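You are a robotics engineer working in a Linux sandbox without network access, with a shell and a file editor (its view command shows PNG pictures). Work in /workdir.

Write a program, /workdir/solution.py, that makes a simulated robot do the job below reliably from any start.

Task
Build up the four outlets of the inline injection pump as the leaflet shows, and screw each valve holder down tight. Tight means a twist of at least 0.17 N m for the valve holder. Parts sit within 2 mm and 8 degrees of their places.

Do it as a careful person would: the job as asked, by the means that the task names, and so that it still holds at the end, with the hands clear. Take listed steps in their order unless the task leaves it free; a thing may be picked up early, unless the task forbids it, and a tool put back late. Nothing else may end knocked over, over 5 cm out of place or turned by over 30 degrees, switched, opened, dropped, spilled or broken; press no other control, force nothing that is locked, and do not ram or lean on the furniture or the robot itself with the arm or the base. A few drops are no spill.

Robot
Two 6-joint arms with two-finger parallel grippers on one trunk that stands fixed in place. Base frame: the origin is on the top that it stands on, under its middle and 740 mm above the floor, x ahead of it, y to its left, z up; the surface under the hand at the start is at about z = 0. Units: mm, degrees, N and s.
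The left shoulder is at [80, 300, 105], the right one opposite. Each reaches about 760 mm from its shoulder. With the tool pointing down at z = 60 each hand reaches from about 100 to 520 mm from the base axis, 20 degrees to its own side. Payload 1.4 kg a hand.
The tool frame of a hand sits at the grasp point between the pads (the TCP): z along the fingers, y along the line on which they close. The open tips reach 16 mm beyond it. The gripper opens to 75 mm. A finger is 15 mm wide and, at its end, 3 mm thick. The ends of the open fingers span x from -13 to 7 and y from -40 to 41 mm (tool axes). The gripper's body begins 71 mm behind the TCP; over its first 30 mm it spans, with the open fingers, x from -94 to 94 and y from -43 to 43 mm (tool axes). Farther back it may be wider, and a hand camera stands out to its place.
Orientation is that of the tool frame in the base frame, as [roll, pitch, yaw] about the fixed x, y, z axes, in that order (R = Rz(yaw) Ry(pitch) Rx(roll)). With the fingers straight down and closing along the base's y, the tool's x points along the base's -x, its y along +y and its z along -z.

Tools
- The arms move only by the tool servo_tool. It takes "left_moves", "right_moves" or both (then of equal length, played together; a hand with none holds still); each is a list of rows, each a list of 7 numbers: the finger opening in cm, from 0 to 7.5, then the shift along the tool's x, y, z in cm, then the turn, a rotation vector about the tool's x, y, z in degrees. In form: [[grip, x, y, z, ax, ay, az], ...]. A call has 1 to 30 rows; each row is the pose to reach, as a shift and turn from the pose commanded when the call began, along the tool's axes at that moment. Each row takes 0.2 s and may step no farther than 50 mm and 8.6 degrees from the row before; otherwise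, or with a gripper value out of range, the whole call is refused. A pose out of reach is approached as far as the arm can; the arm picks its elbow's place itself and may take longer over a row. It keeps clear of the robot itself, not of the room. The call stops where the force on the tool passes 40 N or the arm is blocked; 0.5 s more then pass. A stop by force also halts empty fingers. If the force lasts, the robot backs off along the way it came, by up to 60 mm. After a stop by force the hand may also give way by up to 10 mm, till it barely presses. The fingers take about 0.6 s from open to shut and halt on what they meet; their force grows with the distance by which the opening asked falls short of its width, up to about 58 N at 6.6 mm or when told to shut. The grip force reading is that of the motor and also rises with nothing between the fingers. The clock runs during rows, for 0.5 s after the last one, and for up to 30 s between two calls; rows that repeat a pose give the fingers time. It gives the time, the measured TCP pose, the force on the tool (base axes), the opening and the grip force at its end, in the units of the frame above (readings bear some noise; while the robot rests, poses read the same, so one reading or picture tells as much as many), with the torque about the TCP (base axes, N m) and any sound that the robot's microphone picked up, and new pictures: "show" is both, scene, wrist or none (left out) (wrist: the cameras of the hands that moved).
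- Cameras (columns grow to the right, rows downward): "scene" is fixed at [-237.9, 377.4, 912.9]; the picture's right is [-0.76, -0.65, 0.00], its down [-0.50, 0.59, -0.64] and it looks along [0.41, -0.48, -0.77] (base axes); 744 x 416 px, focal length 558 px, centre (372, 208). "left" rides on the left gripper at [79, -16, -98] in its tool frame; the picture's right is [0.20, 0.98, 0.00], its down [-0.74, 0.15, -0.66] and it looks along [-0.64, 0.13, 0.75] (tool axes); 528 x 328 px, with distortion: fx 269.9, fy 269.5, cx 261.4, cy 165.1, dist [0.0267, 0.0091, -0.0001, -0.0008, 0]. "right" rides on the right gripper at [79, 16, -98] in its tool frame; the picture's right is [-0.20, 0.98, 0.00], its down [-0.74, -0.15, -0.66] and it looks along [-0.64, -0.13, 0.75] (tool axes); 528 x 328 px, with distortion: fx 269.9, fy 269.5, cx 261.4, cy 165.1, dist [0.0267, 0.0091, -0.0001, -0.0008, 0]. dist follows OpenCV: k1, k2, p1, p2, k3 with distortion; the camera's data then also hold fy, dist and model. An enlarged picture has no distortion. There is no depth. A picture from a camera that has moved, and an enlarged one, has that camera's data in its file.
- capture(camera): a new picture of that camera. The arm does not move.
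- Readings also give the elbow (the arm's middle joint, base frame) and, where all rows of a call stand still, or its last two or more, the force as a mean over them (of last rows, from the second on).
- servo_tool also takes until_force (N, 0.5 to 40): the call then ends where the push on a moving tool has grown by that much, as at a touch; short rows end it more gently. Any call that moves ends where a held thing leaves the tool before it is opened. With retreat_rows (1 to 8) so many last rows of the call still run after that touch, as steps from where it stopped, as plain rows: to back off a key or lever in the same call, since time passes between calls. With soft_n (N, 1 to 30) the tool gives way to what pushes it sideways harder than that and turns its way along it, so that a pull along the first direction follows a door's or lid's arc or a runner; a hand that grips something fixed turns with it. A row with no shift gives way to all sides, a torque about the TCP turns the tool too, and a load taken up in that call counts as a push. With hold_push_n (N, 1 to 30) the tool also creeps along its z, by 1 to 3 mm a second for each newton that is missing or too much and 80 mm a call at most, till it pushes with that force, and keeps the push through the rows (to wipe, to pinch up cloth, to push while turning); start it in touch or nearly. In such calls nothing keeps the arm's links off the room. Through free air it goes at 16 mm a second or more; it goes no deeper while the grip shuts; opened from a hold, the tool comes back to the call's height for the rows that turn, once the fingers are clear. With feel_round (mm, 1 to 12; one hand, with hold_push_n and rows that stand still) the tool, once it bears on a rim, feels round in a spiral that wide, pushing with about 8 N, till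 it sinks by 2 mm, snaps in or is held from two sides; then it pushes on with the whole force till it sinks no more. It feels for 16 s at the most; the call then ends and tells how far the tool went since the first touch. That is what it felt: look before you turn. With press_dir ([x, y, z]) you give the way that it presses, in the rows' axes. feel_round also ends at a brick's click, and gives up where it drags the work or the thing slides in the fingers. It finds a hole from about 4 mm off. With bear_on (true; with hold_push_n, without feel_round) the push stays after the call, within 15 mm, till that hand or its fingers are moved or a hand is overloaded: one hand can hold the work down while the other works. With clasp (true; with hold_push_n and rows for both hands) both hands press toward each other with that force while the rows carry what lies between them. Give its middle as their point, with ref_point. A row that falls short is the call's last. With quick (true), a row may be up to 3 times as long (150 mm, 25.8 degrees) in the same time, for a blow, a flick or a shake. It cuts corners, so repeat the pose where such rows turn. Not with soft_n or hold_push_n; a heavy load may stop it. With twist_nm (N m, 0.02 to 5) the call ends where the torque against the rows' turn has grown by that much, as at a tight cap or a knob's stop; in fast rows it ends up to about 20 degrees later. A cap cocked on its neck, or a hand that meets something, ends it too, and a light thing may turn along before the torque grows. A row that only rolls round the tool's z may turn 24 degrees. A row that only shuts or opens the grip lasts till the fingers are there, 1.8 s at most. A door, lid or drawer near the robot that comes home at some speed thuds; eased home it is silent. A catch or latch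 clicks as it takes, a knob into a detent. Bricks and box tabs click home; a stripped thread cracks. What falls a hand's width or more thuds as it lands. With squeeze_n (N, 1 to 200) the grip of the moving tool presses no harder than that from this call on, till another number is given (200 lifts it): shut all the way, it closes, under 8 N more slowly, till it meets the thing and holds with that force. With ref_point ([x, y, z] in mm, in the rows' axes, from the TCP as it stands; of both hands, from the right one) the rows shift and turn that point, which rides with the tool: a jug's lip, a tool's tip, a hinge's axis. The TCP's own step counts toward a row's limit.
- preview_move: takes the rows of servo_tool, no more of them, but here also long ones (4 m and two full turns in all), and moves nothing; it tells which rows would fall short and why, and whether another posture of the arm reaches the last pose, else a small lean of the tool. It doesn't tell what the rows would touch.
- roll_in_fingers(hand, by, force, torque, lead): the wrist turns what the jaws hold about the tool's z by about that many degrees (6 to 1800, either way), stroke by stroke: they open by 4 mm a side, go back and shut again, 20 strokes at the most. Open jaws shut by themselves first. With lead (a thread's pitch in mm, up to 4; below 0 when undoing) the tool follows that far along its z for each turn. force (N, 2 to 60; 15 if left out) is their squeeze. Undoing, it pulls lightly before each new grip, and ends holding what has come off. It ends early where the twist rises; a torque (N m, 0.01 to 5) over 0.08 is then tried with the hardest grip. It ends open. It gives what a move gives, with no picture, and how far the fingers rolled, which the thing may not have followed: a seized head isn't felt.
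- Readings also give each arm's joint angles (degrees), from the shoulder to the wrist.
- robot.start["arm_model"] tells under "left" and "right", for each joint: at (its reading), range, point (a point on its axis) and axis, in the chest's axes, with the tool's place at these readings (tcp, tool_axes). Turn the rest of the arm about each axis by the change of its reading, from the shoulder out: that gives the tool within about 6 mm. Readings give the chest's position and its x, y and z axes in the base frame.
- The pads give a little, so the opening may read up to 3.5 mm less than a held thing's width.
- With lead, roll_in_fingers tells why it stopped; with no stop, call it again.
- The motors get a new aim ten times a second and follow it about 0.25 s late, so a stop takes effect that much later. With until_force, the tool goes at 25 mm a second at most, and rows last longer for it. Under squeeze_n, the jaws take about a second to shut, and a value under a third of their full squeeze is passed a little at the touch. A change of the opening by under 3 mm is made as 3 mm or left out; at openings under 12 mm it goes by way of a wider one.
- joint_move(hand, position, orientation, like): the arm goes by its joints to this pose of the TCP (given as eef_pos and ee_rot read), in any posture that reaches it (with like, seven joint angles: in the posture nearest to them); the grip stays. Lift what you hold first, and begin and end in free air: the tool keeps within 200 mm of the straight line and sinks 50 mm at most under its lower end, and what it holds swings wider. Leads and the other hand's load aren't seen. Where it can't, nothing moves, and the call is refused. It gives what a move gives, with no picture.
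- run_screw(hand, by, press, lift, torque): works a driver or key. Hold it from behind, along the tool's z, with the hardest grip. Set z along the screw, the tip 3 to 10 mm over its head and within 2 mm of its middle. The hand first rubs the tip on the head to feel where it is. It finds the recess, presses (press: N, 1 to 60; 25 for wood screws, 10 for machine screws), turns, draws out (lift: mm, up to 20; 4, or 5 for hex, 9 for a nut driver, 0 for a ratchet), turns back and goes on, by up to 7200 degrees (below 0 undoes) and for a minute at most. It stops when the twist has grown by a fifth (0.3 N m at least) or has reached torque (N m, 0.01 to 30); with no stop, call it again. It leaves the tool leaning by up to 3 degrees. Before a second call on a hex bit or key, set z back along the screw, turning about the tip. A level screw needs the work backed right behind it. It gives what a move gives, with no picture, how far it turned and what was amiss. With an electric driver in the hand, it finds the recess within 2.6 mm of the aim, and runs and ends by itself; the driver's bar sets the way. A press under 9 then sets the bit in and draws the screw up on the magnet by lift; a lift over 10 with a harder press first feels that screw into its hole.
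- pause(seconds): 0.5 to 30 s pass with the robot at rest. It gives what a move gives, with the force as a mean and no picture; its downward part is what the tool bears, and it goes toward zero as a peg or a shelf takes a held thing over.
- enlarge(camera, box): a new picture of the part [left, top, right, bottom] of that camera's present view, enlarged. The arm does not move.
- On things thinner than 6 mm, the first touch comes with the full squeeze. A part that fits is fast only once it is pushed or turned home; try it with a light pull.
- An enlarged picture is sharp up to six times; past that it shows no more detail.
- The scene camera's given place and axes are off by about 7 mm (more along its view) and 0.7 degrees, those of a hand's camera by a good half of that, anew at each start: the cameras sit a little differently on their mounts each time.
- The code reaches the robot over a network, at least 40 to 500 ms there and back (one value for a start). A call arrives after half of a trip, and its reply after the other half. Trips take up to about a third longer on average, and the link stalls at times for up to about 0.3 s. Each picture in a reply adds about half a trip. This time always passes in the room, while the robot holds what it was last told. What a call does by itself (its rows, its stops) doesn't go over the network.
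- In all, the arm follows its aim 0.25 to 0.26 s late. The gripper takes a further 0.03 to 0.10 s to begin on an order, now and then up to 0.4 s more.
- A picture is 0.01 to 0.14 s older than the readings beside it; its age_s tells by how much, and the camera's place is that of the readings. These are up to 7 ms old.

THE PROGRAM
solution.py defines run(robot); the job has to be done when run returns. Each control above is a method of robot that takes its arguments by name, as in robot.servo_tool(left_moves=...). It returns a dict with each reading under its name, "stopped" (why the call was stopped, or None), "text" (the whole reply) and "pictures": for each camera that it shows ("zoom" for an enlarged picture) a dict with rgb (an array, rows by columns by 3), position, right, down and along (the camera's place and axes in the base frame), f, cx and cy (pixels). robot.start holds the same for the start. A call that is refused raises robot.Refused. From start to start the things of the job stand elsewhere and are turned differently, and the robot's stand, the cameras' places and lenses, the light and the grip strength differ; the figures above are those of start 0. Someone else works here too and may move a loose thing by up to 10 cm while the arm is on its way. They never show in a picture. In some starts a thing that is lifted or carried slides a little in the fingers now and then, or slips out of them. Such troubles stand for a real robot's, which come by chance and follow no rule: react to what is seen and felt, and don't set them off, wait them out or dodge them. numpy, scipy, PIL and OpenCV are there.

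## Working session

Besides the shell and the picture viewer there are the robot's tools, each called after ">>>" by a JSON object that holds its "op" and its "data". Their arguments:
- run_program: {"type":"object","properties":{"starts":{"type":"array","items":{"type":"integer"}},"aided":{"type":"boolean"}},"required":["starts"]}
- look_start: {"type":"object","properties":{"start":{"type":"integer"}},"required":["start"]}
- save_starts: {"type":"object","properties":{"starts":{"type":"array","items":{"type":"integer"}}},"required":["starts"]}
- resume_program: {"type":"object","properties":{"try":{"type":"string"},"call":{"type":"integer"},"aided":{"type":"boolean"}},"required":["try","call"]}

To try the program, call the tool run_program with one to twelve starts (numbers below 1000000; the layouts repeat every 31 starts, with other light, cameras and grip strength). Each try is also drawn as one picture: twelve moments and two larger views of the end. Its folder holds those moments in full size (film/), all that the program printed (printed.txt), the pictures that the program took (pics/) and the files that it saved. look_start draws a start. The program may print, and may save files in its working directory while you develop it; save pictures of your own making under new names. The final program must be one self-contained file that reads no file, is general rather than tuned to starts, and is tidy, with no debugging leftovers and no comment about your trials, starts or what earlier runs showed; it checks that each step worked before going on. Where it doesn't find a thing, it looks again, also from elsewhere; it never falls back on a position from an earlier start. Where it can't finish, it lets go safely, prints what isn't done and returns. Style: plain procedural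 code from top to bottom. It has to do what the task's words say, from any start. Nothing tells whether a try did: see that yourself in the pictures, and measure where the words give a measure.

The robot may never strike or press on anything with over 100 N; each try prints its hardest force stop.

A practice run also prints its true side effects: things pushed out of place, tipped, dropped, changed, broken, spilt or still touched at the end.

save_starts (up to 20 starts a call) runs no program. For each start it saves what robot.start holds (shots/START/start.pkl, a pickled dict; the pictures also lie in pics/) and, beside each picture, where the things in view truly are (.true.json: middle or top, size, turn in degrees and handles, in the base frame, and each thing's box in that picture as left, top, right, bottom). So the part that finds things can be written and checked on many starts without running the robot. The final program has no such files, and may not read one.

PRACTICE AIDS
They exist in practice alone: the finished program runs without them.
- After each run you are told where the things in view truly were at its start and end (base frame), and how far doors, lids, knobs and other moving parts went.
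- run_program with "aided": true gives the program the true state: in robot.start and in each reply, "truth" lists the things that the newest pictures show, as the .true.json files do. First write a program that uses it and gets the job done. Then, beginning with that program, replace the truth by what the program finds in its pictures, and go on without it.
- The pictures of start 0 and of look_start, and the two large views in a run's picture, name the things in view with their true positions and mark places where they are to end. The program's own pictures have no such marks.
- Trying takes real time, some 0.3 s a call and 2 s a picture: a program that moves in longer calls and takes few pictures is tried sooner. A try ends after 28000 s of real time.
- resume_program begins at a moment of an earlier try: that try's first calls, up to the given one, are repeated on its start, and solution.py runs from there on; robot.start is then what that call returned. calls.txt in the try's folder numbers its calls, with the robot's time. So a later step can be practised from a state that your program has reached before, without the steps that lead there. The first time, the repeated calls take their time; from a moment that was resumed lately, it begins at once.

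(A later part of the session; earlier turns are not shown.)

```bash
cd /workdir && ls && wc -l src/*.py && df -h . | tail -1
```

```text
__pycache__
base.py
dev
dl.py
e1.py
e2.py
e3.py
ed.py
errm.py
keep
kin.py
ld.py
meas.py
mk.sh
mont.py
old
pics
prof.py
pump_fit.pkl
py.sh
rs.sh
runs
shots
show_truth.py
solution.py
src
start0
summ.py
t1.py
t10.py
t11.py
t12.py
t13.py
t14.py
t15.py
t16.py
t17.py
t18.py
t19.py
t2.py
t20.py
t21.py
t22.py
t23.py
t24.py
t3.py
t4.py
t40.py
t41.py
t42.py
t43.py
t44.py
t45.py
t46.py
t47.py
t48.py
t49.py
t5.py
t50.py
t51.py
t52.py
t53.py
t54.py
t55.py
t56.py
t57.py
t58.py
t6.py
t7.py
t8.py
t9.py
topview.py
tray_fit.pkl
   82 src/a_geometry.py
  185 src/b_shapes.py
  201 src/c_vision.py
  128 src/d_arm.py
  253 src/e_moves.py
  206 src/f_looks.py
  206 src/g_survey.py
  184 src/h_plan.py
  296 src/i_handle.py
  243 src/j_search.py
   93 src/m_main.py
 2077 total
/dev/vda        252G   36G   46G  44% /
```

```bash
cd /workdir && cat src/a_geometry.py src/b_shapes.py
```

```text
"""Build up the four outlets of the inline injection pump.

The scene camera finds the pump, the parts board and the leaflets. The hand camera fits edge models of them to
calibrate the arm, and to line up each part with its bore. Units are mm, degrees and N.
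"""
import functools
import itertools
from types import SimpleNamespace

import cv2
import numpy as np
from numpy.linalg import inv, norm
from scipy.optimize import least_squares
from scipy.spatial import ConvexHull
from scipy.spatial.transform import Rotation

S = SimpleNamespace()


def need(condition, trouble):
    if not condition:
        raise RuntimeError(trouble)


# ---------------------------------------------------------------- poses

def pose(position=(0, 0, 0), turn=(0, 0, 0)):
    """A 4x4 pose from a position and a rotation vector."""
    T = np.eye(4)
    T[:3, :3] = cv2.Rodrigues(np.radians(np.asarray(turn, float)))[0]
    T[:3, 3] = position
    return T


def flat(x, y, z=0.0, yaw=0.0):
    return pose((x, y, z), (0, 0, yaw))


def shifted(T, dz):
    return pose((0, 0, dz)) @ T


def twist(v):
    return pose(v[:3], v[3:])


def untwist(T):
    return np.r_[T[:3, 3], Rotation.from_matrix(T[:3, :3]).as_rotvec(degrees=True)]


def apply(T, points):
    return np.asarray(points, float) @ T[:3, :3].T + T[:3, 3]


def unit(v):
    return v / (norm(v, axis=-1, keepdims=True) + 1e-12)


def yaw_of(T):
    return np.degrees(np.arctan2(T[1, 0], T[0, 0]))


def lean_of(T):
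    return np.degrees(np.arccos(np.clip(T[2, 2], -1, 1)))


def level(T, z):
    """The upright pose at height z that is nearest to T."""
    return flat(T[0, 3], T[1, 3], z, yaw_of(T))


def wrap(angle, period=360.0):
    return (angle + period / 2) % period - period / 2


def from_axes(x, y, z, position):
    u, _, v = np.linalg.svd(np.c_[x, y, z].astype(float))
    T = pose(position)
    T[:3, :3] = u @ v
    return T


# ---------------------------------------------------------------- shapes
# A shape has edges (rings, lines and rods, whose outline depends on the view), convex solids that hide things and
# stand in the hand's way, and marks: the level edges by which it is swept for.

def shape(edges, bodies, marks=None, step=2.5):
    bodies = [np.asarray(points, float) for points in bodies]
    corners = np.vstack(bodies) if bodies else np.zeros((1, 3))
    middle = (corners.min(0) + corners.max(0)) / 2
    return SimpleNamespace(edges=edges, marks=marks, step=step, corners=corners, middle=middle,
                           radius=norm(corners - middle, axis=1).max(),
                           solids=[np.unique(ConvexHull(points).equations.round(5), axis=0) for points in bodies])


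def box(x0, x1, y0, y1, z0, z1):
    return [(x, y, z) for x in (x0, x1) for y in (y0, y1) for z in (z0, z1)]


def polygon(r, z, sides):
    return [(r * np.cos(a), r * np.sin(a), z) for a in np.arange(sides) * 2 * np.pi / sides]


def post(r, z0, z1, sides=20):
    return polygon(r, z0, sides) + polygon(r, z1, sides)


def ring(r, z, x=0.0, y=0.0):
    return [('ring', np.array([x, y, z], float), r)]


def line(a, b):
    return [('line', np.array(a, float), np.array(b, float))]


def rod(a, b, r, outward=None):
    return [('rod', np.array(a, float), np.array(b, float), r, outward)]


def loop(points):
    return sum((line(a, b) for a, b in zip(points, points[1:] + points[:1])), [])


def rectangle(x0, x1, y0, y1, z):
    return loop([(x0, y0, z), (x1, y0, z), (x1, y1, z), (x0, y1, z)])


def rounded_block(x, y, z0, z1, r):
    """The top and upright edges of a block with rounded edges."""
    edges = []
    for s in (1, -1):
        edges += rod((r - x, s * (y - r), z1 - r), (x - r, s * (y - r), z1 - r), r, (0, s, 1))
        edges += rod((s * (x - r), r - y, z1 - r), (s * (x - r), y - r, z1 - r), r, (s, 0, 1))
        for t in (1, -1):
            edges += rod((s * (x - r), t * (y - r), z0), (s * (x - r), t * (y - r), z1 - r), r, (s, t, 0))
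    return edges


def turned(pieces, edges=(), bodies=(), step=1.4):
    """A turned part, from the convex pieces of its profile, each a list of (radius, height), and what else it has."""
    edges = list(edges)
    for piece in pieces:
        edges += sum((ring(r, z) for r, z in piece), [])
        for (r, low), (next_r, high) in zip(piece, piece[1:]):
            if r == next_r and high - low > 2.2:
                edges += rod((0, 0, low + 0.5), (0, 0, high - 0.5), r)
    return shape(edges, [sum((polygon(r, z, 20) for r, z in piece), []) for piece in pieces] + list(bodies), step=step)


def outline(edges, step, eye):
    """Points along the edges as seen from the eye, and the edges' directions there."""
    points, ways = [], []
    for kind, a, b, *rest in edges:
        if kind == 'ring':
            n = max(10, int(2 * np.pi * b / step))
            c, s = np.cos((np.arange(n) + 0.5) * 2 * np.pi / n), np.sin((np.arange(n) + 0.5) * 2 * np.pi / n)
            points.append(a + b * np.array([c, s, 0 * c]).T)
            ways.append(np.array([-s, c, 0 * c]).T)
            continue
        n, way = max(2, int(norm(b - a) / step / 1.5)), unit(b - a)
        along = a + np.outer((np.arange(n) + 0.5) / n, b - a)
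        shifts = [np.zeros(3)]
        if kind == 'rod':
            r, outward = rest
            toward = eye - a - way * (way @ (eye - a))
            c = min(0.999, r / (norm(toward) + 1e-9))
            across = np.sqrt(1 - c * c) * np.cross(way, unit(toward))
            normals = [c * unit(toward) + s * across for s in (1, -1)]
            shifts = [r * m for m in normals if outward is None or m @ outward > 1]
        for shift in shifts:
            points.append(along + shift)
            ways.append(np.tile(way, (n, 1)))
    return np.vstack(points), np.vstack(ways)


def hidden(points, eye, things):
    """Which points the things (pose, shape) hide from the eye."""
    out, rays = np.zeros(len(points), bool), unit(points - eye)
    for T, form in things:
        middle = apply(T, form.middle) - eye
        near = ~out & (middle @ middle - (rays @ middle) ** 2 < form.radius ** 2)
        if not near.any():
            continue
        p, e = apply(inv(T), points[near]), apply(inv(T), eye)
        hit = np.zeros(len(p), bool)
        for planes in form.solids:
            start = p @ planes[:, :3].T + planes[:, 3] + 0.06
            rate = (e - p) @ planes[:, :3].T
            t = -start / np.where(np.abs(rate) < 1e-9, 1e-9, rate)
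            hit |= np.where(rate < 0, t, 0).max(1).clip(0) < np.where(rate >= 0, t, 1).min(1).clip(max=1)
        if form is PUMP:
            mouth = p + (e - p) * (-p[:, 2:] / (e[2] - p[:, 2:]))
            for u in BORES:
                hit &= ~((norm(p[:, :2] - (u, 0), axis=1) < 11.4) & (norm(mouth[:, :2] - (u, 0), axis=1) < 10.9))
        out[near] = hit
    return out


def distances(points, things, most=60.0):
    """How far each point lies outside the things, or a little less."""
    best = np.full(len(points), float(most))
    for T, form in things:
        if norm(points - apply(T, form.middle), axis=1).min() < form.radius + most:
            p = apply(inv(T), points)
            for planes in form.solids:
                best = np.minimum(best, (p @ planes[:, :3].T + planes[:, 3]).max(1))
    return best


@functools.cache
def fingers(width, margin):
    """The two fingers and the gripper's body in the tool frame, grown by a margin."""
    bodies = [box(-60, 12, -70, 70, -92, -62)]
    for s in (1, -1):
        for sections in ([(15.5 + margin, -6, 3.0), (-5, -22, 6.6)], [(-5, -22, 6.6), (-66, -80, 30)]):
            bodies.append([(x, s * y, z) for z, back, thick in sections for x in (6.7 + margin, back - margin)
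                           for y in (width / 2 - margin, width / 2 + thick + margin)])
    return shape([], bodies)


# The fingertips' reach beyond the tool's origin, and the turn that points the fingers down.
TIP = 17.5
FLIP = pose(turn=(0, 180, 0))

# The pump's frame lies in its top face, x along the bores and away from the governor.
PUMP_TOP = 125.5
BORES = (-75.0, -25.0, 25.0, 75.0)
MOUTHS = sum((ring(11.45, 0, u) for u in BORES), [])
PUMP = shape(
    MOUTHS + sum((ring(16.5, 0.2, u) for u in BORES), []) + rounded_block(105, 24, -58, 0, 3)
    + rectangle(-119.5, 119.5, -54.7, 54.7, -113),
    [box(-104, 104, -23, 23, -110, -0.1), box(-104, 104, -32, 32, -113, -61), box(-89, 89, -27, 0, -60, -24),
     box(-149, -105, -36, 36, -113, -15), box(-134, -122, -46, -38, -68, -24), box(100, 142, -27, 27, -113, -61),
     box(-119, 119, -54, 54, -126, -113.3)],
    MOUTHS * 2 + rectangle(-104, 104, -23, 23, 0) + rectangle(-147, -108, -34, 34, -15)
    + line((-110, -55, -113), (110, -55, -113)))

# The parts' frames lie at their feet, z up.
BARREL = turned([[(6.5, 0), (8, 1.5), (8, 38.6)], [(11, 38.9), (11, 46.8), (10.5, 47.3)]], ring(4, 47.4))
VALVE = turned([[(11, 0.3), (11, 3.6), (10.8, 4.3)], [(7, 4.3), (7, 15.05), (6.1, 16.35)],
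                [(3, 16.35), (3, 20.9), (1.85, 22.3)]])
WASHER = turned([[(11.1, 0.4), (11.1, 1.65)]], ring(7.45, 1.75) + ring(7.45, 0.3))
SPRING = turned([[(5.75, 1.2), (5.75, 17.9)]], ring(3.75, 18.3) + ring(3.75, 0.8), step=1.0)
HOLDER = turned(
    [[(10.95, 0.8), (10.95, 11.2)], [(5.95, 36.8), (5.95, 47.1)]],
    ring(10.25, 11.5) + rod((0, 0, 12.5), (0, 0, 17.5), 10.25) + ring(1.8, 47.2)
    + sum((loop(polygon(r, z, 6)) for r, z in ((12.7, 18.7), (12.7, 35.5), (12, 36.2))), [])
    + sum((line(a, a[:2] + (35,)) for a in polygon(12.7, 19.5, 6)), []),
    [post(12.7, 18.7, 35.5, 6) + polygon(12, 36.2, 6), post(10.2, 0, 18.7)])

# The board's frame lies on the table under its middle; the rows of parts follow each other along x.
COLUMNS = (-67.5, -22.5, 22.5, 67.5)
BOARD = shape(
    rectangle(-100, 100, -95, 95, 11.7) + rectangle(-95, -61, -90, 90, 44)
    + sum((rectangle(15, 45, v - 4, v + 4, 20) for v in COLUMNS), []),
    [box(-95, -61, -90, 90, 0, 44), box(-99, 99, -94, 94, 0, 11.7)] + [box(15, 45, v - 4, v + 4, 11, 20) for v in COLUMNS],
    rectangle(-100, 100, -95, 95, 12) + rectangle(-95, -61, -90, 90, 44)
    + sum((ring(11, 59, -78, v) + ring(11, 16, -22, v) + ring(11, 20, 30, v) + ring(6, 26, 80, v) for v in COLUMNS), []))

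CROWN = shape([], [box(-88, 88, -13, 13, 0, 45)])
IDLE_ARM = shape([], [post(50, 0, 450)])
TABLE = shape([], [box(-900, 900, -1200, 1200, -50, 0)])
MAST = shape([], [post(50, 0, 80), post(25, 0, 700)])
ARM_FOOT = shape([], [post(42, 0, 110), box(-40, 40, -100, 100, 0, 8)])
LEAFLETS = shape([], [[(x + 0.55 * z, y, z) for x in (0, 300) for y in (-900, 900) for z in (0, 270)]])
```

```bash
cd /workdir && cat src/c_vision.py src/d_arm.py
```

```text
# ---------------------------------------------------------------- pictures

def features(rgb, blur):
    """Brightness and two colour contrasts, scaled so that their edges count about alike."""
    im = cv2.GaussianBlur(rgb.astype('f4'), (0, 0), blur)
    log = np.log(im + 12)
    return np.dstack([np.sqrt(im.mean(2) + 10) / 5.5, 1.2 * (log[..., 0] - log[..., 2]),
                      2.5 * (log[..., 1] - log.mean(2))]).astype('f4')


def gradients(im):
    return cv2.Sobel(im, -1, 1, 0) / 8, cv2.Sobel(im, -1, 0, 1) / 8


def prepare(raw, camera=None):
    """A picture without distortion, with its gradients and its camera's pose."""
    rgb, f, centre = np.asarray(raw['rgb']), raw['f'], np.array([raw['cx'], raw['cy']]) - 0.5
    if 'dist' in raw:
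        K = np.array([[f, 0, centre[0]], [0, raw['fy'], centre[1]], [0, 0, 1]])
        plain = np.array([[f, 0, centre[0]], [0, f, centre[1]], [0, 0, 1]])
        maps = cv2.initUndistortRectifyMap(K, np.array(raw['dist'], float), None, plain, rgb.shape[1::-1], cv2.CV_32FC1)
        rgb = cv2.remap(rgb, *maps, cv2.INTER_CUBIC, borderMode=cv2.BORDER_REPLICATE)
    if camera is None:
        camera = from_axes(raw['right'], raw['down'], raw['along'], raw['position'])
    im = features(rgb, 0.8)
    gx, gy = gradients(im)
    return SimpleNamespace(rgb=rgb, im=im, gx=gx, gy=gy, field=cv2.GaussianBlur(directions(im), (0, 0), 1.6),
                           f=f, centre=centre, camera=camera, cover=[], changed=1, doubt=2.6)


def project(pic, points):
    p = apply(inv(pic.camera), points)
    return p[..., :2] / np.maximum(p[..., 2:], 1) * pic.f + pic.centre


def in_view(pic, points, margin=6):
    uv = project(pic, points)
    ahead = apply(inv(pic.camera), points)[..., 2] > 20
    return ahead & (uv > margin).all(-1) & (uv < np.array(pic.rgb.shape[1::-1]) - 1 - margin).all(-1)


def sample(im, uv):
    return cv2.remap(im, uv.astype('f4'), None, cv2.INTER_LINEAR)


def seen_edges(pic, things, others):
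    """The things' edge points that the picture can show, with their pixels and their normals in the picture."""
    eye, points, ways = pic.camera[:3, 3], [], []
    for T, form in things:
        p, w = outline(form.edges, form.step, apply(inv(T), eye))
        points.append(apply(T, p))
        ways.append(w @ T[:3, :3].T)
    points, ways = np.vstack(points), np.vstack(ways)
    keep = in_view(pic, points)
    keep[keep] = ~hidden(points[keep], eye, things + others + pic.cover)
    return points[keep], ways[keep]


def normals_of(pic, points, ways):
    uv = project(pic, points)
    t = unit(project(pic, points + 0.1 * ways) - uv)
    return uv, np.c_[t[:, 1], -t[:, 0]]


def contrast(pic, uv, normals):
    """The strength of edges across the normals at uv (points by places by 2)."""
    return norm(sample(pic.gx, uv) * normals[:, None, :1] + sample(pic.gy, uv) * normals[:, None, 1:], axis=2)


def nearest_edges(pic, uv, normals, reach):
    """How far along each normal the likeliest edge lies, and how clear it is."""
    steps = np.arange(-reach - 1, reach + 1.01, 0.5)
    places = uv[:, None] + normals[:, None] * steps[:, None]
    g = sum(contrast(pic, places + k * normals[:, None, ::-1] * (-1, 1), normals) for k in (-1.5, 0, 1.5)) / 3
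    peaks = (g[:, 1:-1] >= g[:, :-2]) & (g[:, 1:-1] > g[:, 2:])
    merit = peaks * np.sqrt(g[:, 1:-1]) * np.exp(-0.5 * (steps[1:-1] / (0.7 * reach)) ** 2)
    i, j = np.arange(len(uv)), merit.argmax(1) + 1
    a, b, c = g[i, j - 1], g[i, j], g[i, j + 1]
    offset = steps[j] + np.clip(0.25 * (a - c) / np.minimum(a - 2 * b + c, -1e-9), -0.5, 0.5)
    return offset, (merit.max(1) > 0) * b * b / (b * b + 0.015 ** 2)


def support(pic, uv, normals):
    """From about 0 to 1 for each point: is there an edge that runs its way?"""
    across = contrast(pic, uv[:, None], normals)[:, 0] ** 2
    along = contrast(pic, uv[:, None], normals[:, ::-1] * (-1, 1))[:, 0] ** 2
    return (across - along) / (across + along + 0.02 ** 2)


def fit(pics, things, others, pivot, sigma, reaches):
    """Move the things as one, about the pivot, till their edges lie on those in the pictures.

    sigma tells how far each of the six motions is to be expected; reaches are the search distances (mm), round by
    round. Gives the motion, what the pictures alone tell about it, and a score for the match.
    """
    prior, x = np.diag(1 / np.square(np.asarray(sigma, float))), np.zeros(6)
    motion, info, seen = np.eye(4), np.zeros((6, 6)), []
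    for k, reach in enumerate(reaches):
        if k % 3 == 0:
            moved = [(motion @ T, form) for T, form in things]
            seen = [(pic, *seen_edges(pic, moved, others), inv(motion)) for pic in pics]
            seen = [entry for entry in seen if len(entry[1]) > 3]
        info, pull, frame = np.zeros((6, 6)), -prior @ x, motion @ pivot
        for pic, points, ways, back in seen:
            points = apply(motion @ back, points)
            uv, normals = normals_of(pic, points, ways)
            p = apply(inv(pic.camera), points)
            pixels = max(1.5, reach * pic.f / np.median(p[:, 2]))
            offset, weight = nearest_edges(pic, uv, normals, pixels)
            weight = weight / (1 + (3 * offset / pixels) ** 2) / max(0.6, pixels / 3) ** 2
            g = np.c_[normals, -(normals * p[:, :2]).sum(1) / p[:, 2]] * pic.f / p[:, 2:] @ pic.camera[:3, :3].T
            J = np.c_[g @ frame[:3, :3], np.radians(np.cross(points - frame[:3, 3], g)) @ frame[:3, :3]]
            info += J.T @ (J * weight[:, None])
            pull += J.T @ (weight * offset)
        x += np.linalg.solve(info + prior, pull)
        motion = pivot @ twist(x) @ inv(pivot)
    marks = [support(pic, *normals_of(pic, apply(motion @ back, points), ways)) for pic, points, ways, back in seen]
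    marks = np.concatenate(marks + [np.zeros(5)])
    return SimpleNamespace(motion=motion, x=x, info=info, score=marks.mean(), count=len(marks) - 5)


def grid(centre, half, cell, z):
    xs, ys = (centre[k] + np.arange(-round(half[k] / cell), round(half[k] / cell) + 1) * cell for k in (0, 1))
    return np.dstack(np.meshgrid(xs, ys) + (np.full((len(ys), len(xs)), z),))


def directions(im):
    """The direction of the edges in a picture, as a doubled angle."""
    gx, gy = gradients(im)
    field = np.dstack([(gx * gx - gy * gy).sum(2), 2 * (gx * gy).sum(2)])
    return field / ((gx * gx + gy * gy).sum(2, keepdims=True) + 0.03 ** 2)


def align(pic, things, others, reach):
    """The turn about the camera, by up to reach degrees, that fits the things to the picture. Where the reach is wide,
    the camera's roll and its distance are in doubt as well."""
    points, ways = seen_edges(pic, things, others)
    if len(points) < 10:
        return np.eye(4)
    points, ways = (a[::1 + len(points) // 700] for a in (points, ways))
    x, y = normals_of(pic, points, ways)[1].T
    turns = Rotation.from_rotvec(grid((0, 0), (reach, reach), 160 / pic.f, 0).reshape(-1, 3), degrees=True).as_matrix()
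    best = (-np.inf, None)
    for z, roll in itertools.product((-12, 0, 12), (-5, -2.5, 0, 2.5, 5)) if reach > 3 else [(0, 0)]:
        p = apply(flat(0, 0, z, roll) @ inv(pic.camera), points) @ turns.transpose(0, 2, 1)
        scores = (sample(pic.field, p[..., :2] / p[..., 2:] * pic.f + pic.centre) * np.c_[x * x - y * y, 2 * x * y]).sum((1, 2))
        turn = from_axes(*turns[scores.argmax()].T, (0, 0, 0))
        best = max(best, (scores.max(), turn @ flat(0, 0, z, roll)), key=lambda found: found[0])
    return pic.camera @ best[1] @ inv(pic.camera)


def edge_field(pics, places, cell):
    """The direction of edges over a level grid of places, as the pictures show it."""
    total, count = 0, 0
    for pic in pics:
        pixels = cell * pic.f / norm(places.mean((0, 1)) - pic.camera[:3, 3])
        field = directions(sample(cv2.GaussianBlur(pic.im, (0, 0), max(0.3, 0.4 * pixels)), project(pic, places)))
        valid = cv2.erode(in_view(pic, places, 2).astype('u1'), None)[..., None]
        total = total + valid * field
        count = count + valid
    return cv2.GaussianBlur((total / np.maximum(count, 1)).astype('f4'), (0, 0), 0.6)


def match(field, points, ways, size):
    """How well edges through the points (in cells, within size) match the field, at each shift."""
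    cells, (x, y) = np.round(points[:, :2]).astype(int).clip(-size, size) + size, unit(ways[:, :2]).T
    stamp = np.zeros((2 * size + 1, 2 * size + 1, 2), 'f4')
    np.add.at(stamp, (cells[:, 1], cells[:, 0]), np.c_[y * y - x * x, -2 * x * y])
    return cv2.matchTemplate(field, stamp, cv2.TM_CCORR)


def sweep(pics, form, centre, half, cell, yaws):
    """The upright pose within half of the centre at which the thing's marks match best."""
    points, ways = outline(form.marks, cell, np.zeros(3))
    size = int(norm(points[:, :2], axis=1).max() / cell) + 2
    layers = [(points[:, 2] == h, edge_field(pics, grid(centre, np.add(half, size * cell), cell, centre[2] + h), cell))
              for h in np.unique(points[:, 2])]
    scores = np.array([sum(match(field, apply(turn, points[k]) / cell, apply(turn, ways[k]), size) for k, field in layers)
                       for turn in (flat(0, 0, 0, yaw) for yaw in yaws)])
    n, i, j = np.unravel_index(scores.argmax(), scores.shape)
    return flat(*(centre[:2] + (np.array([j, i]) - (np.array(scores.shape[:0:-1]) - 1) / 2) * cell), centre[2], yaws[n])


def colours(pic, points):
    """The picture's brightness and colour contrasts at the points."""
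    return sample(pic.im, project(pic, points)[None])[0] if len(points) else np.zeros((0, 3))


def changes(pic, before):
    """Where the picture differs from an earlier one from the same posture, apart from the exposure and soft shadows."""
    grey = [cv2.cvtColor(p.rgb, cv2.COLOR_RGB2GRAY) for p in (pic, before)]
    flow = cv2.DISOpticalFlow_create(cv2.DISOPTICAL_FLOW_PRESET_MEDIUM).calc(*grey, None)
    pixels = np.dstack(np.meshgrid(*map(np.arange, grey[0].shape[::-1]))) + cv2.GaussianBlur(flow, (0, 0), 6)
    now, then = pic.im, sample(before.im, pixels.clip(0, np.array(grey[0].shape[::-1]) - 1))
    then[..., 0] *= np.median(now[..., 0] / then[..., 0])
    then += (cv2.medianBlur((128.5 + 100 * (now - then)).clip(0, 255).astype('u1'), 91) - np.float32(128)) / 100
    beyond = [np.maximum(a - cv2.dilate(b, None), cv2.erode(b, None) - a) for a, b in ((now, then), (then, now))]
    changed = (norm(np.maximum(*beyond).clip(0), axis=2) > 0.11).astype('u1')
    return cv2.morphologyEx(cv2.medianBlur(changed, 3), cv2.MORPH_CLOSE, None)


# ---------------------------------------------------------------- the arm's model and its calibration
# The calibration holds six joint offsets, six joint compliances, a twist of the tool and the stand's shift and lean.

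JOINTS = [0, 1, 3, 4, 5, 6]
EXPECTED = np.r_[0.01, 1.5, 1.5, 2.5, 2.5, 2.5, 0.01, 0.5, 0.5, 0.8, 0.8, 0.01, 1, 0.5, 1, [0.4] * 3, 12, 12, 1.5, 0.3, 0.3]
PLAY = np.diag(np.square([0.5, 0.5, 0.5, 0.15, 0.15, 0.15]))


def arm_of(hand):
    m, start = S.robot.start['arm_model'][hand], S.robot.start
    return SimpleNamespace(
        hand=hand, chest=from_axes(*start['chest axes'], start['chest position']), zero=np.array(m['at'])[JOINTS],
        axes=unit(np.array(m['axis'])[JOINTS]), points=np.array(m['point'])[JOINTS],
        limits=np.array(m['range'])[JOINTS].T, tool=from_axes(*m['tool_axes'], m['tcp']))


def chain(q):
    """The tool's pose at joint angles q, the joints' points, and the tool's motion for a degree of each joint."""
    arm, T, axes, points = S.arm, S.arm.chest, [], []
    for axis, point, angle in zip(arm.axes, arm.points, q - arm.zero):
        axes.append(T[:3, :3] @ axis)
        points.append(apply(T, point))
        step = pose(turn=axis * angle)
        step[:3, 3] = point - step[:3, :3] @ point
        T = T @ step
    T = T @ arm.tool
    axes, points = np.array(axes), np.array(points)
    return T, points, np.c_[np.radians(np.cross(axes, T[:3, 3] - points)) @ T[:3, :3], axes @ T[:3, :3]].T


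def adjoint(T):
    R = T[:3, :3]
    return np.block([[R, np.radians(np.cross(T[:3, 3], R.T).T)], [0 * R, R]])


def true_chain(q):
    """As chain, for where the calibrated working arm truly is; also how that depends on the calibration."""
    T, p, J = chain(q)
    axes = J[3:].T @ T[:3, :3].T
    masses = np.array([0, 1.3, 1.0, 0.45, 0.4, 0.7])
    centres = np.vstack([(p[:4] + p[1:5]) / 2, p[5], apply(T, (-43, 0, -90))])
    moment = np.cumsum((masses[:, None] * centres)[::-1], 0)[::-1] - np.cumsum(masses[::-1])[::-1, None] * p
    load = (np.cross(moment, (0, 0, -9.81e-3)) * axes).sum(1)
    T, p, J = chain(q + S.cal[:6] + S.cal[6:12] * load)
    T = pose(S.cal[18:21], (*S.cal[21:], 0)) @ T @ twist(S.cal[12:18])
    return T, p, J, np.c_[J, J * load, np.eye(6), adjoint(inv(T))[:, :5]]


def tool_at(q):
    return S.fix @ true_chain(q)[0]


def solve(model, goal, q, limits):
    """Joint angles near q at which the model's tool is at the goal, or None."""
    for _ in range(25):
        T, _, J = model(q)[:3]
        error = untwist(inv(T) @ goal)
        if norm(error) < 0.01:
            return q
        step = np.linalg.solve(J.T @ J + 1e-4 * np.eye(6), J.T @ error)
        new = np.clip(q + step * min(1, 30 / np.abs(step).max()), *limits)
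        if norm(new - q) < 1e-4:
            break
        q = new
    return None


def first_guess(goal):
    heading, side = bearing(goal[:3, 3]), np.sign(S.arm.axes[0, 2])
    return np.r_[side * heading, 15, 80, 60, 90, side * np.clip(wrap(heading - yaw_of(goal) + 180), -110, 110)]


def joints_for(goal, q=None, margin=1.0):
    """Joint angles that put the working tool truly at the goal, or None."""
    limits = S.arm.limits + [[margin], [-margin]]
    return solve(true_chain, inv(S.fix) @ goal, first_guess(goal) if q is None else q, limits)


def within_reach(goal, q=None):
    """Joint angles that bring the tool as near to the goal as they can. It rather leans than leaves its place."""
    def misfit(q):
        T = tool_at(q)
        return np.r_[(apply(T, (0, 0, TIP)) - apply(goal, (0, 0, TIP))) * (1, 1, 3), 0.5 * untwist(inv(goal) @ T)[3:]]

    found, limits = joints_for(goal, q, 3.0), S.arm.limits + [[3], [-3]]
    if found is None:
        start = np.clip(first_guess(goal) if q is None else q, *limits)
        found = least_squares(misfit, start, bounds=limits, xtol=1e-4, ftol=1e-3, max_nfev=30).x
    return found


def foot_of(arm):
    return apply(arm.chest, arm.points[0]) * (1, 1, 0)


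def bearing(point):
    x, y, _ = point - foot_of(S.arm)
    return np.degrees(np.arctan2(y, x))


def calibrate():
    """Fit the calibration and the poses of pump and board to all sightings of them. At the start, the fingertips are
    taken to have been about where they were read."""
    n, table = len(EXPECTED), inv(S.pump.pose) @ S.table.pose
    anchors = list({id(s.anchor): s.anchor for s in S.sightings}.values())
    for tolerance in (3000, 1000, 300, 100, 40, 40, 40):
        H = np.diag(1 / np.square(np.r_[EXPECTED, np.tile([14, 14, 0.7, 5], len(anchors))]))
        pull = H @ np.r_[-S.cal, np.ravel([untwist(inv(a.pose) @ a.spotted)[[0, 1, 2, 5]] for a in anchors])]
        T, _, _, by_cal = true_chain(S.arm.zero)
        J = T[:2, :3] @ by_cal[:3]
        H[:n, :n] += J.T @ J
        pull[:n] += J.T @ (chain(S.arm.zero)[0] - T)[:2, 3]
        for s in S.sightings:
            T, _, _, by_cal = true_chain(s.q)
            k = n + 4 * [a is s.anchor for a in anchors].index(True)
            J = np.zeros((6, len(H)))
            J[:, :n], J[:, k:k + 4] = by_cal, -adjoint(inv(s.tool))[:, (0, 1, 2, 5)]
            error = untwist(inv(T) @ s.anchor.pose @ s.tool)
            W = s.weight / (1 + error @ s.weight @ error / tolerance)
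            H += J.T @ W @ J
            pull += J.T @ W @ error
        x = np.linalg.solve(H, pull)
        S.cal = S.cal + x[:n]
        for a, d in zip(anchors, x[n:].reshape(-1, 4)):
            a.pose = a.pose @ flat(*d)
    S.fix, S.table.pose = np.eye(4), S.pump.pose @ table
```

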